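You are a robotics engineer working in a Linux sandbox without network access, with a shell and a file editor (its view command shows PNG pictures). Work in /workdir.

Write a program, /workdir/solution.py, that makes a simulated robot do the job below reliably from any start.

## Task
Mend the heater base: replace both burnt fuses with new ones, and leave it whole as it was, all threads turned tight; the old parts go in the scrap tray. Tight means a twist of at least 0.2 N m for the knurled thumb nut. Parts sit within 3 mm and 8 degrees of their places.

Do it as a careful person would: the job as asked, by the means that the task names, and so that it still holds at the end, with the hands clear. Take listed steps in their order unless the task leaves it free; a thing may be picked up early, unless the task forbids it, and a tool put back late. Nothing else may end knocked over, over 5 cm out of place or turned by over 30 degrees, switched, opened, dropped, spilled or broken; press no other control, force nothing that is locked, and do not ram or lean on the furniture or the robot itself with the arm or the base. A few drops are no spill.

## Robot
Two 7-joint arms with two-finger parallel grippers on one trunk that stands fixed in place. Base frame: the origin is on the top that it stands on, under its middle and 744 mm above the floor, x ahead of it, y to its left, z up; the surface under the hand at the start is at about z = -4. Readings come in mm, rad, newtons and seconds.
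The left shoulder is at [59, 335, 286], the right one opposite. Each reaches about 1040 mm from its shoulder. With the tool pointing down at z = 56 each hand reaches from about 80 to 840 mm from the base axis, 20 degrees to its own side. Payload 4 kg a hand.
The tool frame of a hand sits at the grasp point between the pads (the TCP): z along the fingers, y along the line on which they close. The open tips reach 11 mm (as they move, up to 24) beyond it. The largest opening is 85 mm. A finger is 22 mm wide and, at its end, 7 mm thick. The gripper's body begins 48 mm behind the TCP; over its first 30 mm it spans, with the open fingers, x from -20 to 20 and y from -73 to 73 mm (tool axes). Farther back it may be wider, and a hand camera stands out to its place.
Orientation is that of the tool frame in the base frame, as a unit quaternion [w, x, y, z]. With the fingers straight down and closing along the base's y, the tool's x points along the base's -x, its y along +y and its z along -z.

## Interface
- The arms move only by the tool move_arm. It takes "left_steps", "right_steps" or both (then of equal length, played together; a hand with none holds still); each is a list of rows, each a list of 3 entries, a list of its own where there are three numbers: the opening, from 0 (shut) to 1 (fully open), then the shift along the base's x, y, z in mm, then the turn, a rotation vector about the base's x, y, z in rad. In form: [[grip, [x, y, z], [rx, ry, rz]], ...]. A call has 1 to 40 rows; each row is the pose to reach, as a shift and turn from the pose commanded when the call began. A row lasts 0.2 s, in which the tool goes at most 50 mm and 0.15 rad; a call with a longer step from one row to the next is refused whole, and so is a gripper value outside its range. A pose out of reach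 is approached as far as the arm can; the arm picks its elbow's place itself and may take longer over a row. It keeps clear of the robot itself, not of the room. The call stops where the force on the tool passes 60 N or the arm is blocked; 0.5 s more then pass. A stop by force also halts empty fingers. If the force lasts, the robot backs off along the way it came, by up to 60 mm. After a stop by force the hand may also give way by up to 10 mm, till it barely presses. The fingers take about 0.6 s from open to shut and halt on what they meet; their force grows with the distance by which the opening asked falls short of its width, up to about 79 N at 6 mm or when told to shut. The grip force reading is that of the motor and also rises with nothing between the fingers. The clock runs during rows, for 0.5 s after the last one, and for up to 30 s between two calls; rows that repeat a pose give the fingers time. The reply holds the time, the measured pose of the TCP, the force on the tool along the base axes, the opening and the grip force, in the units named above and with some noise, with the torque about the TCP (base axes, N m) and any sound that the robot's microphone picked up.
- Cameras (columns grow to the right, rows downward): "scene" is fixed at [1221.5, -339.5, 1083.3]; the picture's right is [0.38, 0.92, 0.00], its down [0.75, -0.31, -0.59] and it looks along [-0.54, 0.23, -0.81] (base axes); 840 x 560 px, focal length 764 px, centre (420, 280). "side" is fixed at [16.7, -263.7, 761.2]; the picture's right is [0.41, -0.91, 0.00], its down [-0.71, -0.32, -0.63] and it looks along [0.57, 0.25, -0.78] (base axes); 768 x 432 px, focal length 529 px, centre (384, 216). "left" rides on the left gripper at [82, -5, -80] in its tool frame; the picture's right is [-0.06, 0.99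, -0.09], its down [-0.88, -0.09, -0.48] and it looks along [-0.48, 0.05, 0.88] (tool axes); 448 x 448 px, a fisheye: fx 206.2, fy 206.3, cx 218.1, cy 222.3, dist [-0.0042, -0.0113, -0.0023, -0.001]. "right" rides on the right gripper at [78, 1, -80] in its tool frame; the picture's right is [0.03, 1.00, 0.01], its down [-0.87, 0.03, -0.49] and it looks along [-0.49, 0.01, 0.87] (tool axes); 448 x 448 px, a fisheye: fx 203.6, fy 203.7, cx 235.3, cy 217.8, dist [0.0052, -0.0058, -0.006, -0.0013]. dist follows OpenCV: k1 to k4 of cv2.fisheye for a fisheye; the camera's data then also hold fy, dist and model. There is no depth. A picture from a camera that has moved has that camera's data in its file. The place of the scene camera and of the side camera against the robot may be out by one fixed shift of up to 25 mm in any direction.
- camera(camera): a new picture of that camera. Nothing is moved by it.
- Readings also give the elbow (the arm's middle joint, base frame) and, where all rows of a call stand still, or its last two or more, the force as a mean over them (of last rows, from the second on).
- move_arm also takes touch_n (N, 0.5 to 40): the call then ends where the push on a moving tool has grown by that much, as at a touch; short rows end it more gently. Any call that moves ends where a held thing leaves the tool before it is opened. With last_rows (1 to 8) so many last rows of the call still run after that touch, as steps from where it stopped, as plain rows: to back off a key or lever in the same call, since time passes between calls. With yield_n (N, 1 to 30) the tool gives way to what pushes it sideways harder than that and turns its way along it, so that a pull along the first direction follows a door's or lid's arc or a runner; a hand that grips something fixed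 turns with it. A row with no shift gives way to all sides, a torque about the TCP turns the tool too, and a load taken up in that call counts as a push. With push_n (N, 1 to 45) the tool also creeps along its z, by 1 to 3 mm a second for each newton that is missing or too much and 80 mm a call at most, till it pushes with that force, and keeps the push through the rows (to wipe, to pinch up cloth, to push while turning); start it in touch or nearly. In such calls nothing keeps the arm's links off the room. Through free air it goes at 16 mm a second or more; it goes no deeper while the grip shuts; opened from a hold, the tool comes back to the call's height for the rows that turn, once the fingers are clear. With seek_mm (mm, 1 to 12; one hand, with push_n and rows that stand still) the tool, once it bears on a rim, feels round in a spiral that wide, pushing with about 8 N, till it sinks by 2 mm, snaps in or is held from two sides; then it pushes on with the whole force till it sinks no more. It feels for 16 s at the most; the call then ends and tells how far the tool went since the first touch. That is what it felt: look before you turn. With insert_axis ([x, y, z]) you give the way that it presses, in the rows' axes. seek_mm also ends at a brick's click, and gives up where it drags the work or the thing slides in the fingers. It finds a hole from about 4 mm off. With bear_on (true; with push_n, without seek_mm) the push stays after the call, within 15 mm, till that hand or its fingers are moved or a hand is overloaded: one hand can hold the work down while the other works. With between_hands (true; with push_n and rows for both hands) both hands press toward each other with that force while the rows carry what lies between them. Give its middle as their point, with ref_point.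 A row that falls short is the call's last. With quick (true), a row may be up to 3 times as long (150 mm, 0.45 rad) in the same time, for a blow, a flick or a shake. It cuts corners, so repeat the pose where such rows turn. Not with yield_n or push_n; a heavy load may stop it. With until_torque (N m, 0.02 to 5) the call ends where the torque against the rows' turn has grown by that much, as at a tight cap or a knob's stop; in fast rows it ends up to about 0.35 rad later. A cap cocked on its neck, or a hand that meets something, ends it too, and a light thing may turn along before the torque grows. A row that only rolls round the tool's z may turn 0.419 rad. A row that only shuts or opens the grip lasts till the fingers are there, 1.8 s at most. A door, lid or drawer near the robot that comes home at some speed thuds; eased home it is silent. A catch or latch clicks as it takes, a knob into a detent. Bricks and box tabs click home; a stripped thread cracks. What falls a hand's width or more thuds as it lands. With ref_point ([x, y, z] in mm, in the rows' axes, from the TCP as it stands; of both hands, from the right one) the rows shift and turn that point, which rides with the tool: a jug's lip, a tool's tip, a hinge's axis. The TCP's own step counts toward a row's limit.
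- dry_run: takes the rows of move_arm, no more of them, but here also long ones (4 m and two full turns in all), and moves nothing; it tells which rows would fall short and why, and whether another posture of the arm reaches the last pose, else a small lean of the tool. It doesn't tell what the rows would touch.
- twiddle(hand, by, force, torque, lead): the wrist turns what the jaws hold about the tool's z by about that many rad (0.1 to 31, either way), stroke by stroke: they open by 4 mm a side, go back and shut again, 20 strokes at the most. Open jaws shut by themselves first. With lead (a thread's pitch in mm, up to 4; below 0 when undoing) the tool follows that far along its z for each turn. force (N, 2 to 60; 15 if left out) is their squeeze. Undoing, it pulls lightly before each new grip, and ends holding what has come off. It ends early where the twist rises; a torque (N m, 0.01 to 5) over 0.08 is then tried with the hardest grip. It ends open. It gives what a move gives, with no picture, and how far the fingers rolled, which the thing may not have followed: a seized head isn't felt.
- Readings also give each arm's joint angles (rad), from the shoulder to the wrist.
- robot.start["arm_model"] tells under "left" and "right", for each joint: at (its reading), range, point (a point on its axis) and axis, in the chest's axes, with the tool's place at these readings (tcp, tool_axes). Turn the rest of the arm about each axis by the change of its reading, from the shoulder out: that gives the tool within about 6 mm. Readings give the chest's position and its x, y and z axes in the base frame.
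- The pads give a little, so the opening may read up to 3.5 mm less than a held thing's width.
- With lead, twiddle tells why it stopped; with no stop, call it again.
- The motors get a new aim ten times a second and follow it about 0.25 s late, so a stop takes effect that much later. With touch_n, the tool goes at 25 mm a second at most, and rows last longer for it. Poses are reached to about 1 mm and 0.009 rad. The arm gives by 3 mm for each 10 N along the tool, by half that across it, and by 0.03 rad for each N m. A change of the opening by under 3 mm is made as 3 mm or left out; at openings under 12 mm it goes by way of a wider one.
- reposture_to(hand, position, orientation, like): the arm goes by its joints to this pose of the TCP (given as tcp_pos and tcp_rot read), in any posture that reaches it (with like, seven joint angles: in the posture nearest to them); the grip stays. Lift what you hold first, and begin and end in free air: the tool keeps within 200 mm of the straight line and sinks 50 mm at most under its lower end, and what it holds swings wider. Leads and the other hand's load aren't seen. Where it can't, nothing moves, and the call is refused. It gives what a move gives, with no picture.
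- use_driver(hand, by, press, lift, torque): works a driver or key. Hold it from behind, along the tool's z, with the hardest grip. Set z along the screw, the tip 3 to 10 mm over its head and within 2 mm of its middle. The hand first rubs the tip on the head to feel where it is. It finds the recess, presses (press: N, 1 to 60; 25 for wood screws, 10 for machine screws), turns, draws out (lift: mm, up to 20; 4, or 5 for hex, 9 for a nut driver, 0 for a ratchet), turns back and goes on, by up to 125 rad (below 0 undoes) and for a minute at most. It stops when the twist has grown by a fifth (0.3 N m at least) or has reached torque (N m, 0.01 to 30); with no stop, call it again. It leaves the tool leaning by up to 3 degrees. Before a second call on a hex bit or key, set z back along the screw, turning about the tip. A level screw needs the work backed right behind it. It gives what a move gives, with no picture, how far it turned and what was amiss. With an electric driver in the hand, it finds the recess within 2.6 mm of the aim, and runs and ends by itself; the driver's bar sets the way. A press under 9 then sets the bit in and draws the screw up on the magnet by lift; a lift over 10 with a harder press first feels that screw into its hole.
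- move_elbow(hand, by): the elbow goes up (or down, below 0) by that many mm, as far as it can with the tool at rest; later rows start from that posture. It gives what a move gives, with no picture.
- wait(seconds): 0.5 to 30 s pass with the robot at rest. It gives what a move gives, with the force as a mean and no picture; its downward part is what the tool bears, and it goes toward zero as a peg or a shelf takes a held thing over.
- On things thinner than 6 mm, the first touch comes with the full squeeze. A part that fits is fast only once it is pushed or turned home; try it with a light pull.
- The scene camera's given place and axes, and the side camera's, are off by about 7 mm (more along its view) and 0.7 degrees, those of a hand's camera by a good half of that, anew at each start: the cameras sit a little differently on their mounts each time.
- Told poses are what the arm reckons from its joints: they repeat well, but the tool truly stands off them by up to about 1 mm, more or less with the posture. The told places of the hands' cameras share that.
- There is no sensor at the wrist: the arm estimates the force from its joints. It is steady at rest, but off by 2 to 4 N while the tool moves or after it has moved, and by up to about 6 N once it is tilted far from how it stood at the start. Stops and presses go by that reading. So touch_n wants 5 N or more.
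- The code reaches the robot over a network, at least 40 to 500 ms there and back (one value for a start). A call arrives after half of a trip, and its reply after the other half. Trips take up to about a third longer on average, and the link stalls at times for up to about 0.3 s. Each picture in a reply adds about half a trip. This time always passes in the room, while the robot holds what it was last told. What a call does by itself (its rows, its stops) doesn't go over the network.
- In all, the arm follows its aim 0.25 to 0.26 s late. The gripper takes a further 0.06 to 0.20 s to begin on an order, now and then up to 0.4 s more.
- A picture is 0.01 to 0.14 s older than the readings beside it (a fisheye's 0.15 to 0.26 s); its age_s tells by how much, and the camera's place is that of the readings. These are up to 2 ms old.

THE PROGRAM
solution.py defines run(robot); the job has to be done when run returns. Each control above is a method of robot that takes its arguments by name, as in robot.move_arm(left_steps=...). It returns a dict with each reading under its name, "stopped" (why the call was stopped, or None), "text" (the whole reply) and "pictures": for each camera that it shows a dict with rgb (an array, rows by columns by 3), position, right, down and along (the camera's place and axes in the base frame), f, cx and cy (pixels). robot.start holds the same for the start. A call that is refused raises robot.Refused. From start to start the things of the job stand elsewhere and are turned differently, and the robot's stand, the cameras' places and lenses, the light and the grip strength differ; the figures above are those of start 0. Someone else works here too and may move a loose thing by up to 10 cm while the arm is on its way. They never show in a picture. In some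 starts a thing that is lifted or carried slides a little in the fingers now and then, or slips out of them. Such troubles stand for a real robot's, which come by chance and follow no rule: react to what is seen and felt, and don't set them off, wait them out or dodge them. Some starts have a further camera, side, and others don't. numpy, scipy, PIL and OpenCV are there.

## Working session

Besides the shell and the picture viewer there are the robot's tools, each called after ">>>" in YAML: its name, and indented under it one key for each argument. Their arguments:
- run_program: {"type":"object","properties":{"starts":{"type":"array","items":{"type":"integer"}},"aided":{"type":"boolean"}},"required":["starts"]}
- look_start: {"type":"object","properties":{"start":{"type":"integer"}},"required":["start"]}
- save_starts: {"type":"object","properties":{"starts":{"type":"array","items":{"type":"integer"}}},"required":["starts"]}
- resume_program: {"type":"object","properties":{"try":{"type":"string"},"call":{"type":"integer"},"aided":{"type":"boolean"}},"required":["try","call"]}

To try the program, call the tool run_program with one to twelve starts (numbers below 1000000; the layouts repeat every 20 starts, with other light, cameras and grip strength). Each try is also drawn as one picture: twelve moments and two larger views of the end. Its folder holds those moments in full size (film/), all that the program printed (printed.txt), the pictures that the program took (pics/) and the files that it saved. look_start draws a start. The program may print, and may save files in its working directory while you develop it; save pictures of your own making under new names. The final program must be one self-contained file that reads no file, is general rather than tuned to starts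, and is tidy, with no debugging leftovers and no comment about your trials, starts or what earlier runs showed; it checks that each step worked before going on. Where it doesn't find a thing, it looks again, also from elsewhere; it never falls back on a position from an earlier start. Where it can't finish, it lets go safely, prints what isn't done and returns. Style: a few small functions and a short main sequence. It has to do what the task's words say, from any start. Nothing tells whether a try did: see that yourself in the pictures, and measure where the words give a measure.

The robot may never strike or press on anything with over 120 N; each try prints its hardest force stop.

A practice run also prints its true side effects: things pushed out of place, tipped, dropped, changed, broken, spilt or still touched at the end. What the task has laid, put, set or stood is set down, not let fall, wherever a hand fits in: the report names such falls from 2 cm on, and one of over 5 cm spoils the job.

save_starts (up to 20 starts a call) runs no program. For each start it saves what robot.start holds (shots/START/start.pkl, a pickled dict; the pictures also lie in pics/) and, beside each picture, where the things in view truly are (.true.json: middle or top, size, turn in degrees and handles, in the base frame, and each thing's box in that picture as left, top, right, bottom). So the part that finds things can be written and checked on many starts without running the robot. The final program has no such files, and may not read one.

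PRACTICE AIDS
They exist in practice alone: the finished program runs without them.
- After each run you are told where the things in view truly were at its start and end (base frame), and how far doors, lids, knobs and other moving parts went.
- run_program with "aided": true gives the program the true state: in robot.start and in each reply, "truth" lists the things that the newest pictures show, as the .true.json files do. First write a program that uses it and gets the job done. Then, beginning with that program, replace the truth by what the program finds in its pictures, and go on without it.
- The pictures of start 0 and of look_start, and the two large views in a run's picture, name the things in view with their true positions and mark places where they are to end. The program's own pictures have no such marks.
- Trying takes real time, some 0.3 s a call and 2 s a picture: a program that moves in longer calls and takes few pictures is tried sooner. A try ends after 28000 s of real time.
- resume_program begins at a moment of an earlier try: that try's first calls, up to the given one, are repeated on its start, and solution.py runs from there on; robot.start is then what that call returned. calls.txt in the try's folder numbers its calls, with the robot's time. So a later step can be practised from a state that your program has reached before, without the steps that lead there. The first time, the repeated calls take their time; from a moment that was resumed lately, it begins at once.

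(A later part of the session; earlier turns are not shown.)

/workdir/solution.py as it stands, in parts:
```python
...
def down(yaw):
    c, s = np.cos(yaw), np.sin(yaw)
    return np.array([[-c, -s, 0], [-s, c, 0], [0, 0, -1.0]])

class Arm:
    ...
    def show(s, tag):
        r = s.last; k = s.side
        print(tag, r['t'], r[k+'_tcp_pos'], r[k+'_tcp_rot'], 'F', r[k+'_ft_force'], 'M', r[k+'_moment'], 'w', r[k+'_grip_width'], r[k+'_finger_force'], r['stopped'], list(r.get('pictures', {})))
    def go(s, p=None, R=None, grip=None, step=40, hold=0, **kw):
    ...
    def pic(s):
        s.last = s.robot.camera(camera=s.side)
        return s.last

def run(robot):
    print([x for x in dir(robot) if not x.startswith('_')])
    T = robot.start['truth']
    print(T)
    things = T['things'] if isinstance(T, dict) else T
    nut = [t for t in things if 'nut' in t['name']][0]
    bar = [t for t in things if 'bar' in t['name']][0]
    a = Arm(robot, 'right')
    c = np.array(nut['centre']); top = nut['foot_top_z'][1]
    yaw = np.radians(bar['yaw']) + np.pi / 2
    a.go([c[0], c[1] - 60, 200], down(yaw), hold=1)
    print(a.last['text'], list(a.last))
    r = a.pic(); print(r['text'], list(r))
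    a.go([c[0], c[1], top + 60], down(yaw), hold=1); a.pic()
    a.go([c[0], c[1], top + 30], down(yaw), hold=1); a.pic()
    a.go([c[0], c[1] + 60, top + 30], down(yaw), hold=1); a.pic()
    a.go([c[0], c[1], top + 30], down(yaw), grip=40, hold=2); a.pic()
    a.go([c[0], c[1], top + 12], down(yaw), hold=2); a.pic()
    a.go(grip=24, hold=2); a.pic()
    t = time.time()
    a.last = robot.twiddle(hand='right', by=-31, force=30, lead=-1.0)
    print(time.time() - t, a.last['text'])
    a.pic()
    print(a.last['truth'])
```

>>> run_program:
  starts: [0]
  aided: true

```text
start 0: the program crashed; ended at 4 s after 2 calls; force stops 0; side effects: none; picture: runs/002_start0/film.png
truly, at the start (base frame, mm): clamp bar middle [567.0, 16.0, 41.0], turned 0.0 degrees; new fuse middle [234.0, -56.0, 4.0], turned 105.0 degrees; new fuse middle [418.0, 138.0, 4.0], turned 160.0 degrees; knurled thumb nut middle [567.0, 16.0, 55.0], turned -109.0 degrees; scrap tray top [807.0, -125.0, -1.0], turned 21.0 degrees; leaflet middle [557.0, 295.0, 135.0], turned 4.0 degrees; coffee maker heater base middle [533.0, 16.0, 34.0], turned 0.0 degrees
truly, at the end (base frame, mm): clamp bar middle [567.0, 16.0, 41.0], turned 0.0 degrees; new fuse middle [234.0, -56.0, 4.0], turned 105.0 degrees; new fuse middle [418.0, 138.0, 4.0], turned 160.0 degrees; knurled thumb nut middle [567.0, 16.0, 55.0], turned -109.0 degrees; scrap tray top [807.0, -125.0, -1.0], turned 21.0 degrees; leaflet middle [557.0, 295.0, 135.0], turned 4.0 degrees; coffee maker heater base middle [533.0, 16.0, 34.0], turned 0.0 degrees; scrap tray middle [807.0, -125.0, 10.0], turned 21.0 degrees
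': 4.0, 'tilt': 0, 'foot_top_z': [-4.0, 275.0]}, {'name': 'coffee maker heater base', 'centre': [533.0, 16.0, 34.0], 'size': [212.0, 154.0, 55.0], 'yaw': 0.0, 'tilt': 0, 'foot_top_z': [7.0, 62.0]}]
go 2.1s 3.3 [536.2, -73.7, 224.7] [-0.001, -0.581, 0.814, 0.0] F [-1.0, 0.6, -0.9] M [-0.12, -0.24, 0.11] w 85.3 0.0 None []
t: 3.3
left_tcp_pos: [513.6, 179.0, 268.8]
left_tcp_rot: [0.0, 0.0, 1.0, 0.0]
left_ft_force: [0.1, -0.1, 0.3]
left_moment: [0.0, 0.03, 0.01]
left_grip_width: 85.3
left_finger_force: 0.1
left_joint angles: [-0.182, 0.571, -0.853, 1.405, 0.429, 1.356, 2.459]
left_elbow: [278.1, 378.0, 642.0]
right_tcp_pos: [536.2, -73.7, 224.7]
right_tcp_rot: [-0.001, -0.581, 0.814, 0.0]
right_ft_force: [-1.0, 0.6, -0.9]
right_moment: [-0.12, -0.24, 0.11]
right_grip_width: 85.3
right_finger_force: 0.0
right_joint angles: [0.009, 1.349, -2.005, 1.241, 1.484, 2.051, 3.061]
right_elbow: [468.9, -340.8, 383.8]
right hand out of reach, approached as far as the arm can: row 10 (row 10: joint 6, 7 at its end (1 is at the shoulder); short by 10.0 mm and 0.07 rad)
right joints allow a turn about the tool's z of: [6.283, 0.0]
chest position: [0.3, 0.0, 285.9]
chest axes: [[1.0, 0.0, 0.0], [0.0, 1.0, 0.0], [0.0, 0.0, 1.0]] ['stopped', 'text', 't', 'left_tcp_pos', 'left_tcp_rot', 'left_ft_force', 'left_moment', 'left_grip_width', 'left_finger_force', 'left_joint angles', 'left_elbow', 'right_tcp_pos', 'right_tcp_rot', 'right_ft_force', 'right_moment', 'right_grip_width', 'right_finger_force', 'right_joint angles', 'right_elbow', 'right hand out of reach, approached as far as the arm can', "right joints allow a turn about the tool's z of", 'chest position', 'chest axes', 'truth', 'pictures']
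taken ['stopped', 'text', 'taken', 'truth', 'pictures']
Traceback (most recent call last):
  File "solution.py", line 46, in run
    a.go([c[0], c[1], top + 60], down(yaw), hold=1); a.pic()
    ~~~~^^^^^^^^^^^^^^^^^^^^^^^^^^^^^^^^^^^^^^^^^^^
  File "solution.py", line 21, in go
    d = np.zeros(3) if p is None else np.array(p) - s.p
                                                    ^^^
  File "solution.py", line 12, in p
    def p(s): return np.array(s.last[s.side + '_tcp_pos'], float)
                              ~~~~~~^^^^^^^^^^^^^^^^^^^^^
KeyError: 'right_tcp_pos'
```

>>> save_starts:
  starts: [20,21,22,23,24,25,26,27,28,29,30,31,32,33,34,35,36,37,38,39]

```text
shots/20: start.pkl, pics/000_scene.true.json, pics/000_right.true.json, pics/000_left.true.json, pics/000_side.true.json
shots/21: start.pkl, pics/000_scene.true.json, pics/000_right.true.json, pics/000_left.true.json, pics/000_side.true.json
shots/22: start.pkl, pics/000_scene.true.json, pics/000_right.true.json, pics/000_left.true.json, pics/000_side.true.json
shots/23: start.pkl, pics/000_scene.true.json, pics/000_right.true.json, pics/000_left.true.json, pics/000_side.true.json
shots/24: start.pkl, pics/000_scene.true.json, pics/000_right.true.json, pics/000_left.true.json, pics/000_side.true.json
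shots/25: start.pkl, pics/000_scene.true.json, pics/000_right.true.json, pics/000_left.true.json, pics/000_side.true.json
shots/26: start.pkl, pics/000_scene.true.json, pics/000_right.true.json, pics/000_left.true.json, pics/000_side.true.json
shots/27: start.pkl, pics/000_scene.true.json, pics/000_right.true.json, pics/000_left.true.json, pics/000_side.true.json
shots/28: start.pkl, pics/000_scene.true.json, pics/000_right.true.json, pics/000_left.true.json, pics/000_side.true.json
shots/29: start.pkl, pics/000_scene.true.json, pics/000_right.true.json, pics/000_left.true.json, pics/000_side.true.json
shots/30: start.pkl, pics/000_scene.true.json, pics/000_right.true.json, pics/000_left.true.json, pics/000_side.true.json
shots/31: start.pkl, pics/000_scene.true.json, pics/000_right.true.json, pics/000_left.true.json, pics/000_side.true.json
shots/32: start.pkl, pics/000_scene.true.json, pics/000_right.true.json, pics/000_left.true.json, pics/000_side.true.json
shots/33: start.pkl, pics/000_scene.true.json, pics/000_right.true.json, pics/000_left.true.json, pics/000_side.true.json
shots/34: start.pkl, pics/000_scene.true.json, pics/000_right.true.json, pics/000_left.true.json, pics/000_side.true.json
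shots/35: start.pkl, pics/000_scene.true.json, pics/000_right.true.json, pics/000_left.true.json, pics/000_side.true.json
shots/36: start.pkl, pics/000_scene.true.json, pics/000_right.true.json, pics/000_left.true.json, pics/000_side.true.json
shots/37: start.pkl, pics/000_scene.true.json, pics/000_right.true.json, pics/000_left.true.json, pics/000_side.true.json
shots/38: start.pkl, pics/000_scene.true.json, pics/000_right.true.json, pics/000_left.true.json, pics/000_side.true.json
shots/39: start.pkl, pics/000_scene.true.json, pics/000_right.true.json, pics/000_left.true.json, pics/000_side.true.json
```

```bash
cd /workdir && cat > truth.py <<'EOF'
import json,pickle,glob
def things(i):
    T={}
    for f in glob.glob(f'/workdir/shots/{i}/pics/*.true.json'):
        for t in json.load(open(f))['things']:
            T[(t['name'],tuple(t.get('centre',t.get('top'))))]=t
    return [T[k] for k in sorted(T)]
def start(i): return pickle.load(open(f'/workdir/shots/{i}/start.pkl','rb'))
EOF
python3 -c "
from truth import *
import numpy as np
for k in range(20):
  for i in (k,k+20):
    d=start(i);T=things(i)
    f=lambda n:' '.join('(%d,%d|%d,t%s)'%(*t.get('centre',t.get('top'))[:2],t['yaw'],t.get('tilt','')) for t in T if n in t['name'] and ('top' in t or n!='tray'))
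    b=[t for t in T if 'base' in t['name']][0]
    print(i,len(d['pictures']),'bar',f('bar'),b['size'][0],'fuse',f('new'),'tray',f('tray'),'leaf',f('leaf'))
"; ls -R runs/002_start0 | head -30; cat runs/002_start0/calls.txt | cut -c1-300
```

```text
0 4 bar (567,16|0,t0) 212.0 fuse (234,-56|105,t0) (418,138|160,t0) tray (807,-125|21,t) leaf (557,295|4,t0)
20 4 bar (567,16|0,t0) 212.0 fuse (234,-56|105,t0) (418,138|160,t0) tray (807,-125|21,t) leaf (557,295|4,t0)
1 4 bar (222,23|-146,t0) 235.0 fuse (298,-94|-115,t0) (508,202|-31,t0) tray (117,-183|-149,t) leaf (425,-210|-150,t0)
21 4 bar (222,23|-146,t0) 235.0 fuse (298,-94|-115,t0) (508,202|-31,t0) tray (117,-183|-149,t) leaf (425,-210|-150,t0)
2 4 bar (217,-52|-122,t0) 227.0 fuse (171,112|123,t0) (264,202|-169,t0) tray (135,-236|-126,t) leaf (444,-205|-129,t0)
22 4 bar (217,-52|-122,t0) 227.0 fuse (171,112|123,t0) (264,202|-169,t0) tray (135,-236|-126,t) leaf (444,-205|-129,t0)
3 4 bar (428,23|-174,t0) 216.0 fuse (508,146|-86,t0) (620,-56|-34,t0) tray (156,77|179,t) leaf (495,-209|-176,t0)
23 4 bar (428,23|-174,t0) 216.0 fuse (508,146|-86,t0) (620,-56|-34,t0) tray (156,77|179,t) leaf (495,-209|-176,t0)
4 4 bar (290,80|-139,t0) 209.0 fuse (494,106|-4,t0) (526,295|7,t0) tray (146,-54|-132,t) leaf (517,-80|-141,t0)
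24 4 bar (290,80|-139,t0) 209.0 fuse (494,106|-4,t0) (526,295|7,t0) tray (146,-54|-132,t) leaf (517,-80|-141,t0)
5 4 bar (336,182|-136,t0) 236.0 fuse (355,399|42,t0) (524,420|-61,t0) tray (139,127|-117,t) leaf (476,27|-141,t0)
25 4 bar (336,183|-136,t0) 236.0 fuse (355,399|42,t0) (524,420|-61,t0) tray (139,127|-117,t) leaf (476,27|-141,t0)
6 4 bar (348,89|-144,t0) 210.0 fuse (565,120|33,t0) (638,25|123,t0) tray (226,-47|-110,t) leaf (461,-182|-134,t0)
26 4 bar (348,89|-144,t0) 210.0 fuse (565,120|33,t0) (638,25|123,t0) tray (226,-47|-110,t) leaf (461,-182|-134,t0)
7 4 bar (418,41|-167,t0) 222.0 fuse (452,-70|-173,t0) (604,158|100,t0) tray (173,-61|-163,t) leaf (460,-217|-164,t0)
27 4 bar (417,41|-167,t0) 222.0 fuse (452,-70|-173,t0) (604,158|100,t0) tray (173,-61|-163,t) leaf (460,-217|-164,t0)
8 4 bar (206,4|-133,t0) 222.0 fuse (191,293|170,t0) (258,236|50,t0) tray (90,-108|-133,t) leaf (363,-182|-149,t0)
28 4 bar (206,4|-133,t0) 222.0 fuse (192,293|170,t0) (259,236|50,t0) tray (90,-108|-133,t) leaf (363,-182|-149,t0)
9 4 bar (349,-6|-93,t0) 212.0 fuse (435,168|-117,t0) (589,226|-90,t0) tray (238,-252|-129,t) leaf (645,-24|-87,t0)
29 4 bar (349,-6|-93,t0) 212.0 fuse (435,168|-117,t0) (589,226|-90,t0) tray (238,-252|-129,t) leaf (645,-24|-87,t0)
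10 4 bar (332,84|-132,t0) 213.0 fuse (295,-27|-104,t0) (602,280|148,t0) tray (151,-99|-103,t) leaf (609,-1|-128,t0)
30 4 bar (332,84|-132,t0) 213.0 fuse (295,-27|-104,t0) (602,280|148,t0) tray (151,-99|-103,t) leaf (609,-1|-128,t0)
11 4 bar (232,56|-122,t0) 230.0 fuse (387,61|-74,t0) (393,223|-70,t0) tray (95,-122|-157,t) leaf (495,-42|-123,t0)
31 4 bar (232,56|-122,t0) 230.0 fuse (387,61|-74,t0) (393,223|-70,t0) tray (95,-122|-157,t) leaf (495,-42|-123,t0)
12 4 bar (476,-21|-7,t0) 235.0 fuse (193,118|-55,t0) (221,11|89,t0) tray (725,-144|11,t) leaf (595,226|3,t0)
32 4 bar (476,-21|-7,t0) 235.0 fuse (193,118|-55,t0) (221,11|89,t0) tray (725,-144|11,t) leaf (595,226|3,t0)
13 4 bar (266,39|-142,t0) 211.0 fuse (486,102|34,t0) (570,144|148,t0) tray (100,-110|-140,t) leaf (506,-82|-146,t0)
33 4 bar (266,39|-142,t0) 211.0 fuse (486,102|34,t0) (570,144|148,t0) tray (100,-110|-140,t) leaf (506,-82|-146,t0)
14 4 bar (224,199|-99,t0) 206.0 fuse (241,419|175,t0) (298,398|-23,t0) tray (178,22|-77,t) leaf (511,114|-95,t0)
34 4 bar (224,199|-99,t0) 206.0 fuse (241,419|175,t0) (298,398|-23,t0) tray (178,22|-77,t) leaf (511,114|-95,t0)
15 4 bar (302,256|-90,t0) 210.0 fuse (174,418|-102,t0) (321,591|98,t0) tray (238,20|-93,t) leaf (549,267|-102,t0)
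35 4 bar (302,256|-90,t0) 210.0 fuse (174,418|-102,t0) (321,591|98,t0) tray (238,20|-93,t) leaf (549,267|-102,t0)
16 4 bar (432,38|-173,t0) 214.0 fuse (723,23|153,t0) (790,50|-1,t0) tray (198,-81|171,t) leaf (512,-220|-171,t0)
36 4 bar (432,38|-173,t0) 214.0 fuse (723,23|153,t0) (790,50|-1,t0) tray (198,-81|171,t) leaf (512,-220|-171,t0)
17 4 bar (263,127|-91,t0) 214.0 fuse (139,173|-82,t0) (287,349|-13,t0) tray (161,-109|-87,t) leaf (475,-9|-91,t0)
37 4 bar (263,127|-91,t0) 214.0 fuse (139,173|-82,t0) (287,349|-13,t0) tray (161,-109|-87,t) leaf (475,-9|-91,t0)
18 4 bar (350,-70|-102,t0) 227.0 fuse (253,200|-42,t0) (367,171|163,t0) tray (332,-236|-91,t) leaf (615,-97|-107,t0)
38 4 bar (350,-70|-102,t0) 227.0 fuse (253,200|-42,t0) (367,171|163,t0) tray (332,-236|-91,t) leaf (615,-97|-107,t0)
19 4 bar (254,248|-98,t0) 216.0 fuse (223,574|78,t0) (264,438|16,t0) tray (194,-27|-114,t) leaf (478,228|-110,t0)
39 4 bar (254,248|-98,t0) 216.0 fuse (223,574|78,t0) (264,438|16,t0) tray (194,-27|-114,t) leaf (478,228|-110,t0)
runs/002_start0:
calls.txt
film
film.png
pics
printed.txt
solution.py

runs/002_start0/film:
00_0s.png
01_0s.png
02_0s.png
03_0s.png
04_0s.png
05_0s.png
06_4s.png
07_4s.png
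08_4s.png
09_4s.png
10_4s.png
11_4s.png

runs/002_start0/pics:
000_left.json
000_left.png
000_right.json
000_right.png
000_scene.json
000_scene.png
000_side.json
1 3.3 s move_arm
2 3.5 s camera
```

```bash
cd /workdir && python3 - <<'EOF'
s=open('solution.py').read()
s=s.replace("""        s.last = s.robot.camera(camera=s.side)
        return s.last""","""        return s.robot.camera(camera=s.side)
    def repo(s, p, R, like=None):
        x, y, z, w = Rot.from_matrix(R).as_quat()
        kw = {} if like is None else {'like': list(like)}
        t = time.time()
        s.last = s.robot.reposture_to(hand=s.side, position=list(map(float, p)), orientation=[w, x, y, z], **kw)
        s.show('repo %.1f' % (time.time() - t))""")
s=s.replace("r['stopped'], list(r.get('pictures', {})))","r['stopped'], r[k+'_joint angles'], [l for l in r['text'].split('\\n') if not l.startswith(('left_','right_','chest','t:'))])")
i=s.index('def run(')
open('explib.py','w').write(s[:i])
EOF
cat > e1.py <<'EOF'
def run(robot):
    things = robot.start['truth']
    nut = [t for t in things if 'nut' in t['name']][0]
    bar = [t for t in things if 'bar' in t['name']][0]
    a = Arm(robot, 'right')
    c = np.array(nut['centre']); top = nut['foot_top_z'][1]
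    yaw = np.radians(bar['yaw']) + np.pi / 2
    a.repo([c[0], c[1] - 60, 200], down(yaw), like=[0.5,0.5,0,1.3,0,1.3,-2.4])
    r = a.pic()
    a.go([c[0], c[1], top + 60], down(yaw), hold=1); a.pic()
    a.go([c[0], c[1], top + 30], down(yaw), hold=1); a.pic()
    a.go([c[0], c[1] + 60, top + 30], down(yaw), hold=1); a.pic()
    a.go([c[0], c[1], top + 30], down(yaw), grip=40, hold=2); a.pic()
    a.go([c[0], c[1], top + 12], down(yaw), hold=2); a.pic()
    a.go(grip=24, hold=2); a.pic(); robot.camera(camera='scene')
    for i in range(2):
        t = time.time()
        a.last = robot.twiddle(hand='right', by=-31, force=30, lead=-1.0)
        a.show('tw %.1f' % (time.time() - t))
        print([t for t in a.pic()['truth'] if 'nut' in t['name']])
        if a.last['right_grip_width'] < 27: break
EOF
cat explib.py e1.py > solution.py
```

```text
(no output)
```

>>> run_program:
  starts: [0]
  aided: true

```text
start 0: the program ran to its end; ended at 161 s after 19 calls; force stops 0; side effects: the hand isn't clear of cm burnt1; picture: runs/004_start0/film.png
truly, at the start (base frame, mm): clamp bar middle [567.0, 16.0, 41.0], turned 0.0 degrees; new fuse middle [234.0, -56.0, 4.0], turned 105.0 degrees; new fuse middle [418.0, 138.0, 4.0], turned 160.0 degrees; knurled thumb nut middle [567.0, 16.0, 55.0], turned -109.0 degrees; scrap tray top [807.0, -125.0, -1.0], turned 21.0 degrees; leaflet middle [557.0, 295.0, 135.0], turned 4.0 degrees; coffee maker heater base middle [533.0, 16.0, 34.0], turned 0.0 degrees
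truly, at the end (base frame, mm): clamp bar middle [566.0, 15.0, 41.0], turned 0.0 degrees; new fuse middle [234.0, -56.0, 4.0], turned 105.0 degrees; new fuse middle [418.0, 138.0, 4.0], turned 160.0 degrees; knurled thumb nut middle [566.0, 16.0, 59.0], turned 21.0 degrees; scrap tray top [807.0, -125.0, -1.0], turned 21.0 degrees; coffee maker heater base middle [533.0, 16.0, 34.0], turned 0.0 degrees; leaflet middle [557.0, 295.0, 135.0], turned 4.0 degrees; scrap tray middle [807.0, -125.0, 10.0], turned 21.0 degrees
repo 8.3 14.3 [566.9, -44.6, 199.7] [-0.001, 0.708, -0.706, -0.001] F [-1.0, -0.7, -1.0] M [0.11, -0.07, 0.2] w 85.3 0.0 None [0.492, 0.73, -0.033, 1.133, 0.019, 1.278, -2.089] []
go 1.0s 16.1 [566.6, 16.4, 121.9] [0.003, 0.708, -0.706, 0.0] F [-0.2, -0.5, -0.3] M [0.1, -0.08, 0.08] w 85.3 0.1 None [0.592, 0.883, -0.016, 1.084, 0.014, 1.178, -2.175] ["right joints allow a turn about the tool's z of: [1.222, -5.76]"]
go 0.7s 17.6 [567.4, 16.0, 92.0] [0.0, -0.706, 0.708, 0.0] F [0.5, 0.0, -0.9] M [-0.06, 0.03, 0.16] w 85.3 0.1 None [0.592, 0.915, -0.01, 1.122, 0.01, 1.105, -2.178] ["right joints allow a turn about the tool's z of: [1.396, -5.76]"]
go 0.9s 19.2 [567.0, 76.5, 92.2] [0.0, -0.706, 0.708, -0.001] F [-0.2, 0.9, -0.8] M [0.0, -0.06, 0.11] w 85.3 0.1 None [0.675, 1.005, 0.003, 0.922, -0.002, 1.215, -2.248] ["right joints allow a turn about the tool's z of: [1.047, -5.76]"]
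go 1.1s 21.0 [566.6, 15.8, 91.9] [0.003, -0.706, 0.708, -0.001] F [-0.3, 1.3, -0.8] M [-0.23, -0.02, 0.07] w 40.5 0.2 None [0.583, 0.909, -0.028, 1.133, 0.024, 1.094, -2.185] ["right joints allow a turn about the tool's z of: [1.396, -5.76]"]
go 0.9s 22.6 [567.3, 15.9, 73.9] [-0.003, -0.706, 0.708, 0.001] F [-1.2, -0.3, -0.1] M [0.05, -0.1, 0.02] w 40.5 0.2 None [0.583, 0.941, -0.026, 1.131, 0.021, 1.075, -2.182] ["right joints allow a turn about the tool's z of: [1.396, -5.76]"]
go 2.8s 25.2 [567.4, 16.0, 74.2] [-0.002, -0.706, 0.708, 0.002] F [-0.9, -0.2, 0.2] M [0.03, -0.09, 0.08] w 25.8 22.1 None [0.583, 0.939, -0.026, 1.131, 0.021, 1.075, -2.182] ["right joints allow a turn about the tool's z of: [1.396, -5.76]"]
tw 81.6 89.4 [567.3, 16.1, 77.0] [0.005, -0.34, 0.94, -0.002] F [-0.6, 0.5, -1.9] M [-0.14, -0.06, 0.03] w 38.4 0.1 None [0.251, 1.087, -0.852, 1.127, 0.792, 1.232, 2.78] ['fingers rolled: -14.835', 'strokes: 5']
[{'name': 'knurled thumb nut', 'centre': [567.0, 16.0, 57.0], 'size': [26.0, 25.0, 14.0], 'yaw': 20.0, 'tilt': 0, 'foot_top_z': [50.0, 65.0]}]
tw 77.7 160.9 [567.0, 15.4, 79.6] [-0.001, -0.342, 0.94, 0.01] F [-0.5, 0.6, -1.7] M [-0.08, -0.14, 0.06] w 38.4 0.0 None [0.253, 1.07, -0.805, 1.122, 0.717, 1.213, 2.831] ['fingers rolled: -12.566', 'strokes: 5']
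[{'name': 'knurled thumb nut', 'centre': [566.0, 16.0, 59.0], 'size': [26.0, 25.0, 14.0], 'yaw': 21.0, 'tilt': 0, 'foot_top_z': [52.0, 67.0]}]
```

```bash
cd /workdir && cat > sheet.py <<'EOF'
import sys
from PIL import Image, ImageDraw
# usage: sheet.py out cols scale [crop=l,t,r,b] files...
out,cols,scale=sys.argv[1],int(sys.argv[2]),float(sys.argv[3]); fs=sys.argv[4:]
crop=None
if fs[0].startswith('crop='): crop=tuple(map(int,fs[0][5:].split(','))); fs=fs[1:]
ims=[]
for f in fs:
    im=Image.open(f).convert('RGB')
    if crop: im=im.crop(crop)
    im=im.resize((int(im.width*scale),int(im.height*scale)),Image.BICUBIC)
    p=f.split('/'); ImageDraw.Draw(im).text((3,3),(p[1]+' ' if len(p)>2 else '')+p[-1],fill=(255,0,255)); ims.append(im)
w=max(i.width for i in ims);h=max(i.height for i in ims)
W=Image.new('RGB',(w*cols,h*((len(ims)+cols-1)//cols)))
for k,im in enumerate(ims): W.paste(im,(w*(k%cols),h*(k//cols)))
W.save(out)
EOF
ls runs/004_start0/pics/*.png; cat runs/004_start0/calls.txt | tail -5; python3 sheet.py tmp/a.png 3 1.2 $(ls runs/004_start0/pics/*right.png | sed -n 2,7p)
```

```text
runs/004_start0/pics/000_left.png
runs/004_start0/pics/000_right.png
runs/004_start0/pics/000_scene.png
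runs/004_start0/pics/000_side.png
runs/004_start0/pics/003_right.png
runs/004_start0/pics/005_right.png
runs/004_start0/pics/007_right.png
runs/004_start0/pics/009_right.png
runs/004_start0/pics/012_right.png
runs/004_start0/pics/014_right.png
runs/004_start0/pics/017_right.png
runs/004_start0/pics/018_scene.png
runs/004_start0/pics/021_right.png
runs/004_start0/pics/024_right.png
15 25.7 s camera
16 89.4 s twiddle
17 89.6 s camera
18 160.9 s twiddle
19 161.2 s camera
```

View /workdir/tmp/a.png

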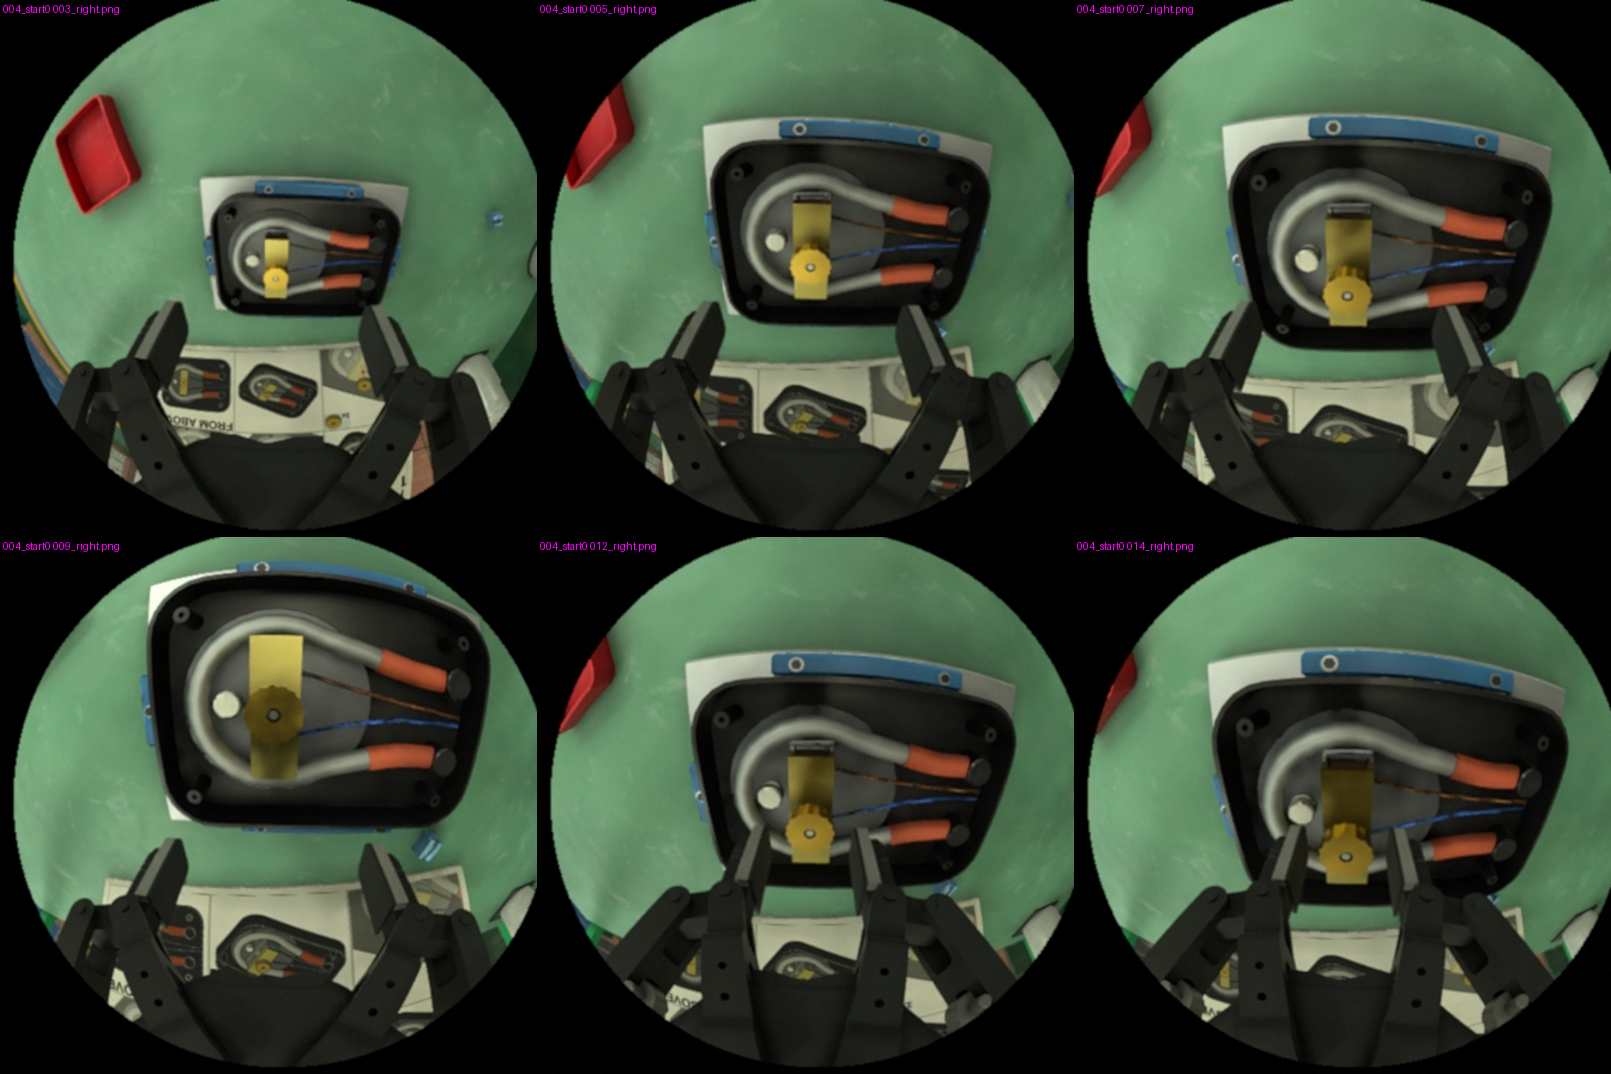

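```bash
cd /workdir && cat > e2.py <<'EOF'
def run(robot):
    a = Arm(robot, 'right')
    for i in range(8):
        t = time.time()
        a.last = robot.twiddle(hand='right', by=-31, force=15, lead=-1.0)
        a.show('tw %.1f' % (time.time() - t))
        print([t for t in a.pic()['truth'] if 'nut' in t['name']])
        if a.last['right_grip_width'] < 28: break
    a.grip = 24/85
    p0 = a.p
    a.go(p0 + [0,0,20], step=5); a.pic(); robot.camera(camera='scene')
    a.go([567,-140,p0[2]+20]); a.pic()
    a.go([567,-140,35])
    a.go([567,-140,15], touch_n=6, step=2); a.pic()
    a.go(grip=45, hold=2)
    a.go([567,-140,120]); print(a.pic()['truth'])
    yaw = np.pi/2
    a.repo([566, 15.5, 120], down(yaw), like=[0.5,0.5,0,1.3,0,1.3,-2.4]); a.pic()
    a.go([566, 75, 92], down(yaw), hold=1); a.pic()
    a.go([566, 15.5, 92], down(yaw), grip=36, hold=1); a.pic()
    a.go([566, 15.5, 61], down(yaw), touch_n=6); a.pic()
    a.go(grip=21, hold=2); a.pic()
    a.go([566, 15.5, 105], down(yaw), step=5); a.pic()
    a.go([500, -140, 105], down(yaw))
    a.go([500, -140, 35], down(yaw))
    a.go([500, -140, 15], down(yaw), touch_n=6, step=2); a.pic()
    a.go(grip=45, hold=2)
    a.go([500, -140, 105], down(yaw)); a.pic()
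    a.go([566, 15.5, 105], down(yaw), grip=85, hold=1); a.pic()
    a.go([566, 15.5, 75], down(yaw), hold=1); a.pic()
    a.go([566, 55, 75], down(yaw), hold=1); a.pic()
    a.go([566, 95, 75], down(yaw), hold=1); print(a.pic()['truth']); robot.camera(camera='scene'); robot.camera(camera='side')
EOF
cat explib.py e2.py > solution.py
```

```text
(no output)
```

>>> resume_program:
  try: "004_start0"
  call: 18
  aided: true

```text
start 0: the program ran to its end; ended at 252 s after 42 calls; force stops 0; side effects: none; picture: runs/005_start0/film.png
truly, at the start (base frame, mm): clamp bar middle [567.0, 16.0, 41.0], turned 0.0 degrees; new fuse middle [234.0, -56.0, 4.0], turned 105.0 degrees; new fuse middle [418.0, 138.0, 4.0], turned 160.0 degrees; knurled thumb nut middle [567.0, 16.0, 55.0], turned -109.0 degrees; scrap tray top [807.0, -125.0, -1.0], turned 21.0 degrees; leaflet middle [557.0, 295.0, 135.0], turned 4.0 degrees; coffee maker heater base middle [533.0, 16.0, 34.0], turned 0.0 degrees
truly, at the end (base frame, mm): clamp bar middle [499.0, -139.0, 1.0], turned 0.0 degrees; new fuse middle [234.0, -56.0, 4.0], turned 105.0 degrees; new fuse middle [418.0, 138.0, 4.0], turned 160.0 degrees; knurled thumb nut middle [499.0, -139.0, 14.0], turned 18.0 degrees; burnt fuse middle [566.0, -7.0, 35.0], turned 0.0 degrees; burnt fuse middle [566.0, 39.0, 35.0], turned 0.0 degrees; scrap tray top [807.0, -125.0, -1.0], turned 21.0 degrees; coffee maker heater base middle [533.0, 16.0, 34.0], turned 0.0 degrees; leaflet middle [557.0, 295.0, 135.0], turned 4.0 degrees; scrap tray middle [807.0, -125.0, 10.0], turned 21.0 degrees
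right joints allow a turn about the tool's z of: [1.92, -5.934]"]
go 1.2s 246.8 [565.3, 15.7, 104.2] [-0.001, -0.705, 0.709, -0.002] F [-0.4, -0.3, -0.5] M [0.05, -0.07, 0.13] w 84.7 0.0 None [0.696, 0.897, 0.208, 1.126, -0.175, 1.134, -2.066] ["right joints allow a turn about the tool's z of: [1.222, -5.76]"]
go 0.7s 248.2 [566.0, 15.7, 74.4] [0.0, 0.708, -0.706, 0.001] F [0.9, -1.5, -1.9] M [0.25, 0.16, 0.04] w 84.7 0.0 None [0.693, 0.934, 0.202, 1.15, -0.182, 1.073, -2.051] ["right joints allow a turn about the tool's z of: [1.396, -5.76]"]
go 0.8s 249.6 [565.9, 55.2, 74.7] [0.002, 0.708, -0.706, -0.003] F [0.1, 0.4, -0.4] M [-0.03, -0.07, 0.16] w 84.7 0.0 None [0.733, 0.993, 0.204, 1.019, -0.192, 1.152, -2.107] ["right joints allow a turn about the tool's z of: [1.222, -5.76]"]
go 0.9s 250.9 [566.4, 81.0, 75.2] [0.0, 0.708, -0.706, 0.001] F [0.1, -1.4, -1.9] M [0.13, 0.03, -0.01] w 84.7 0.1 None [0.763, 1.031, 0.213, 0.93, -0.192, 1.196, -2.149] ['right hand out of reach, approached as far as the arm can: row 1 (row 1: the arm would meet the other arm; short by 14.0 mm and 0.0 rad)', "right joints allow a turn about the tool's z of: [0.524, -5.76]"]
[{'name': 'clamp bar', 'centre': [499.0, -139.0, 1.0], 'size': [24.0, 73.0, 12.0], 'yaw': 0.0, 'tilt': 0, 'foot_top_z': [-4.0, 7.0]}, {'name': 'new fuse', 'centre': [234.0, -56.0, 4.0], 'size': [17.0, 23.0, 17.0], 'yaw': 105.0, 'tilt': 0, 'foot_top_z': [-4.0, 13.0]}, {'name': 'new fuse', 'centre': [418.0, 138.0, 4.0], 'size': [17.0, 23.0, 17.0], 'yaw': 160.0, 'tilt': 0, 'foot_top_z': [-4.0, 13.0]}, {'name': 'knurled thumb nut', 'centre': [499.0, -139.0, 14.0], 'size': [26.0, 25.0, 14.0], 'yaw': 18.0, 'tilt': 0, 'foot_top_z': [7.0, 22.0]}, {'name': 'burnt fuse', 'centre': [566.0, -7.0, 35.0], 'size': [17.0, 23.0, 17.0], 'yaw':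 0.0, 'tilt': 0, 'foot_top_z': [26.0, 44.0]}, {'name': 'burnt fuse', 'centre': [566.0, 39.0, 35.0], 'size': [17.0, 23.0, 17.0], 'yaw': 0.0, 'tilt': 0, 'foot_top_z': [26.0, 44.0]}, {'name': 'scrap tray', 'top': [807.0, -125.0, -1.0], 'size': [92.0, 119.0], 'yaw': 21.0}, {'name': 'coffee maker heater base', 'centre': [533.0, 16.0, 34.0], 'size': [212.0, 154.0, 55.0], 'yaw': 0.0, 'tilt': 0, 'foot_top_z': [7.0, 62.0]}, {'name': 'leaflet', 'centre': [557.0, 295.0, 135.0], 'size': [442.0, 203.0, 279.0], 'yaw': 4.0, 'tilt': 0, 'foot_top_z': [-4.0, 275.0]}, {'name': 'scrap tray', 'centre': [807.0, -125.0, 10.0], 'size': [106.0, 133.0, 29.0], 'yaw': 21.0, 'tilt': 0, 'foot_top_z': [-4.0, 24.0]}]
```

```bash
cd /workdir; grep -v "^\[{'name': 'clamp" runs/005_start0/printed.txt | sed 's/"right joints allow[^"]*"//' | cut -c1-330 | head -22; ls runs/005_start0/pics/*.png | xargs -n1 basename | tr '\n' ' '; python3 sheet.py tmp/a.png 5 1.6 crop=130,170,330,370 $(ls runs/005_start0/pics/*right.png | tail -16 | head -10); python3 sheet.py tmp/b.png 3 2.6 crop=130,80,330,340 $(ls runs/005_start0/pics/*right.png | tail -3)
```

```text
tw 39.7 196.7 [567.6, 15.7, 86.6] [-0.001, -0.343, 0.939, 0.009] F [0.1, 0.3, -2.6] M [-0.06, 0.03, -0.04] w 25.8 79.1 it has come off its thread and is still held [0.26, 1.058, -0.792, 1.114, 0.702, 1.222, 2.843] ['fingers rolled: -6.283', 'strokes: 3', 'stopped: it has come off its thread and is still held']
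[{'name': 'knurled thumb nut', 'centre': [567.0, 16.0, 66.0], 'size': [26.0, 25.0, 14.0], 'yaw': 21.0, 'tilt': 2, 'foot_top_z': [59.0, 74.0]}]
go 1.6s 198.5 [566.9, 15.7, 107.1] [-0.001, -0.343, 0.939, 0.009] F [1.0, 1.0, -3.4] M [-0.23, 0.09, 0.08] w 24.5 0.0 None [0.26, 1.033, -0.803, 1.094, 0.688, 1.262, 2.854] []
go 1.2s 200.7 [567.1, -140.7, 105.9] [0.0, -0.344, 0.939, 0.01] F [-0.3, 1.4, -1.4] M [-0.17, -0.06, 0.1] w 24.5 0.1 None [-0.091, 0.913, -0.841, 1.421, 0.691, 1.115, 2.988] []
go 0.8s 202.1 [567.1, -139.1, 35.6] [-0.001, -0.344, 0.939, 0.009] F [-0.9, 0.1, -1.1] M [0.05, -0.12, 0.14] w 24.5 0.0 None [-0.059, 1.011, -0.775, 1.468, 0.768, 0.984, 2.932] []
go 2.0s 205.2 [567.0, -140.3, 19.8] [-0.001, -0.343, 0.939, 0.009] F [-1.0, -0.7, 1.3] M [0.05, -0.06, 0.07] w 24.5 0.0 stopped in row 11 (right hand): the force on the tool changed by as much as was asked; the commanded pose now lies on the row's line, as far along as the tool got [-0.056, 1.033, -0.759, 1.477, 0.785, 0.955, 2.
go 1.3s 207.4 [567.0, -140.3, 19.7] [-0.001, -0.343, 0.939, 0.009] F [-0.6, -0.8, 0.4] M [0.06, -0.08, 0.06] w 45.6 0.0 None [-0.056, 1.033, -0.759, 1.477, 0.785, 0.955, 2.922] []
go 0.9s 208.8 [567.2, -139.6, 120.4] [0.0, -0.343, 0.939, 0.008] F [0.5, 0.5, -0.9] M [-0.09, 0.02, -0.05] w 45.6 0.1 None [-0.089, 0.895, -0.852, 1.403, 0.679, 1.148, 2.993] []
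repo 9.5 224.6 [566.1, 15.0, 119.8] [0.0, 0.709, -0.705, -0.003] F [0.3, -1.3, -1.3] M [0.17, 0.03, 0.17] w 45.6 0.1 None [0.675, 0.88, 0.176, 1.105, -0.152, 1.171, -2.066] []
go 1.0s 226.4 [565.9, 75.5, 92.0] [0.0, -0.706, 0.708, -0.002] F [0.0, -1.2, -1.4] M [0.26, -0.08, 0.06] w 45.6 0.0 None [0.749, 1.0, 0.188, 0.939, -0.164, 1.215, -2.164] []
go 0.9s 228.0 [566.0, 14.8, 92.3] [0.001, -0.705, 0.709, -0.002] F [-0.5, 1.8, -1.3] M [-0.28, -0.13, 0.08] w 36.4 0.0 None [0.684, 0.909, 0.185, 1.14, -0.161, 1.105, -2.072] []
go 1.3s 230.3 [566.2, 15.8, 60.6] [0.002, 0.709, -0.705, -0.002] F [-0.3, -0.8, -0.8] M [0.14, -0.13, 0.18] w 36.4 0.0 None [0.679, 0.955, 0.176, 1.154, -0.169, 1.052, -2.056] []
go 3.4s 232.5 [566.7, 15.3, 61.3] [0.001, 0.708, -0.706, -0.001] F [1.3, 0.2, -1.3] M [-0.12, -0.23, 0.14] w 24.5 30.6 None [0.679, 0.953, 0.178, 1.154, -0.169, 1.051, -2.056] []
go 5.4s 235.3 [565.0, 16.3, 105.0] [0.001, 0.708, -0.706, -0.001] F [-0.3, -0.3, -4.1] M [0.07, -0.07, -0.01] w 24.5 30.9 None [0.684, 0.899, 0.187, 1.119, -0.164, 1.141, -2.063] []
go 3.5s 237.3 [499.6, -140.2, 104.4] [0.002, -0.706, 0.708, 0.001] F [0.8, 0.4, -1.4] M [0.09, 0.17, 0.02] w 24.5 30.3 None [0.513, 0.627, 0.168, 1.693, -0.138, 0.831, -1.859] []
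go 2.0s 238.4 [501.0, -140.3, 34.6] [0.0, -0.706, 0.708, -0.003] F [0.1, -0.6, 0.5] M [0.11, -0.03, 0.08] w 24.5 30.1 None [0.506, 0.754, 0.155, 1.737, -0.166, 0.663, -1.838] []
go 4.3s 241.2 [500.3, -139.3, 21.8] [0.0, 0.709, -0.705, 0.001] F [-0.8, 0.7, 0.6] M [-0.09, -0.1, 0.2] w 24.5 30.5 stopped in row 10 (right hand): the force on the tool changed by as much as was asked; the commanded pose now lies on the row's line, as far along as the tool got [0.503, 0.778, 0.148, 1.742, -0.171, 0.635, -1.824]
go 1.6s 243.2 [500.4, -139.2, 21.8] [0.0, 0.709, -0.705, 0.001] F [-0.8, 0.9, 0.1] M [-0.14, -0.11, 0.21] w 44.9 0.0 None [0.503, 0.778, 0.148, 1.74, -0.171, 0.635, -1.824] []
go 0.9s 244.5 [499.9, -140.6, 105.9] [0.0, -0.706, 0.708, 0.003] F [-1.2, -0.2, -2.5] M [-0.01, -0.16, 0.14] w 44.9 0.0 None [0.522, 0.628, 0.185, 1.686, -0.15, 0.843, -1.845] []
go 1.2s 246.8 [565.3, 15.7, 104.2] [-0.001, -0.705, 0.709, -0.002] F [-0.4, -0.3, -0.5] M [0.05, -0.07, 0.13] w 84.7 0.0 None [0.696, 0.897, 0.208, 1.126, -0.175, 1.134, -2.066] []
go 0.7s 248.2 [566.0, 15.7, 74.4] [0.0, 0.708, -0.706, 0.001] F [0.9, -1.5, -1.9] M [0.25, 0.16, 0.04] w 84.7 0.0 None [0.693, 0.934, 0.202, 1.15, -0.182, 1.073, -2.051] []
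go 0.8s 249.6 [565.9, 55.2, 74.7] [0.002, 0.708, -0.706, -0.003] F [0.1, 0.4, -0.4] M [-0.03, -0.07, 0.16] w 84.7 0.0 None [0.733, 0.993, 0.204, 1.019, -0.192, 1.152, -2.107] []
027_right.png 029_right.png 030_scene.png 032_right.png 035_right.png 038_right.png 041_right.png 043_right.png 045_right.png 047_right.png 049_right.png 051_right.png 056_right.png 059_right.png 061_right.png 063_right.png 065_right.png 068_right.png 069_scene.png 070_side.png 
```

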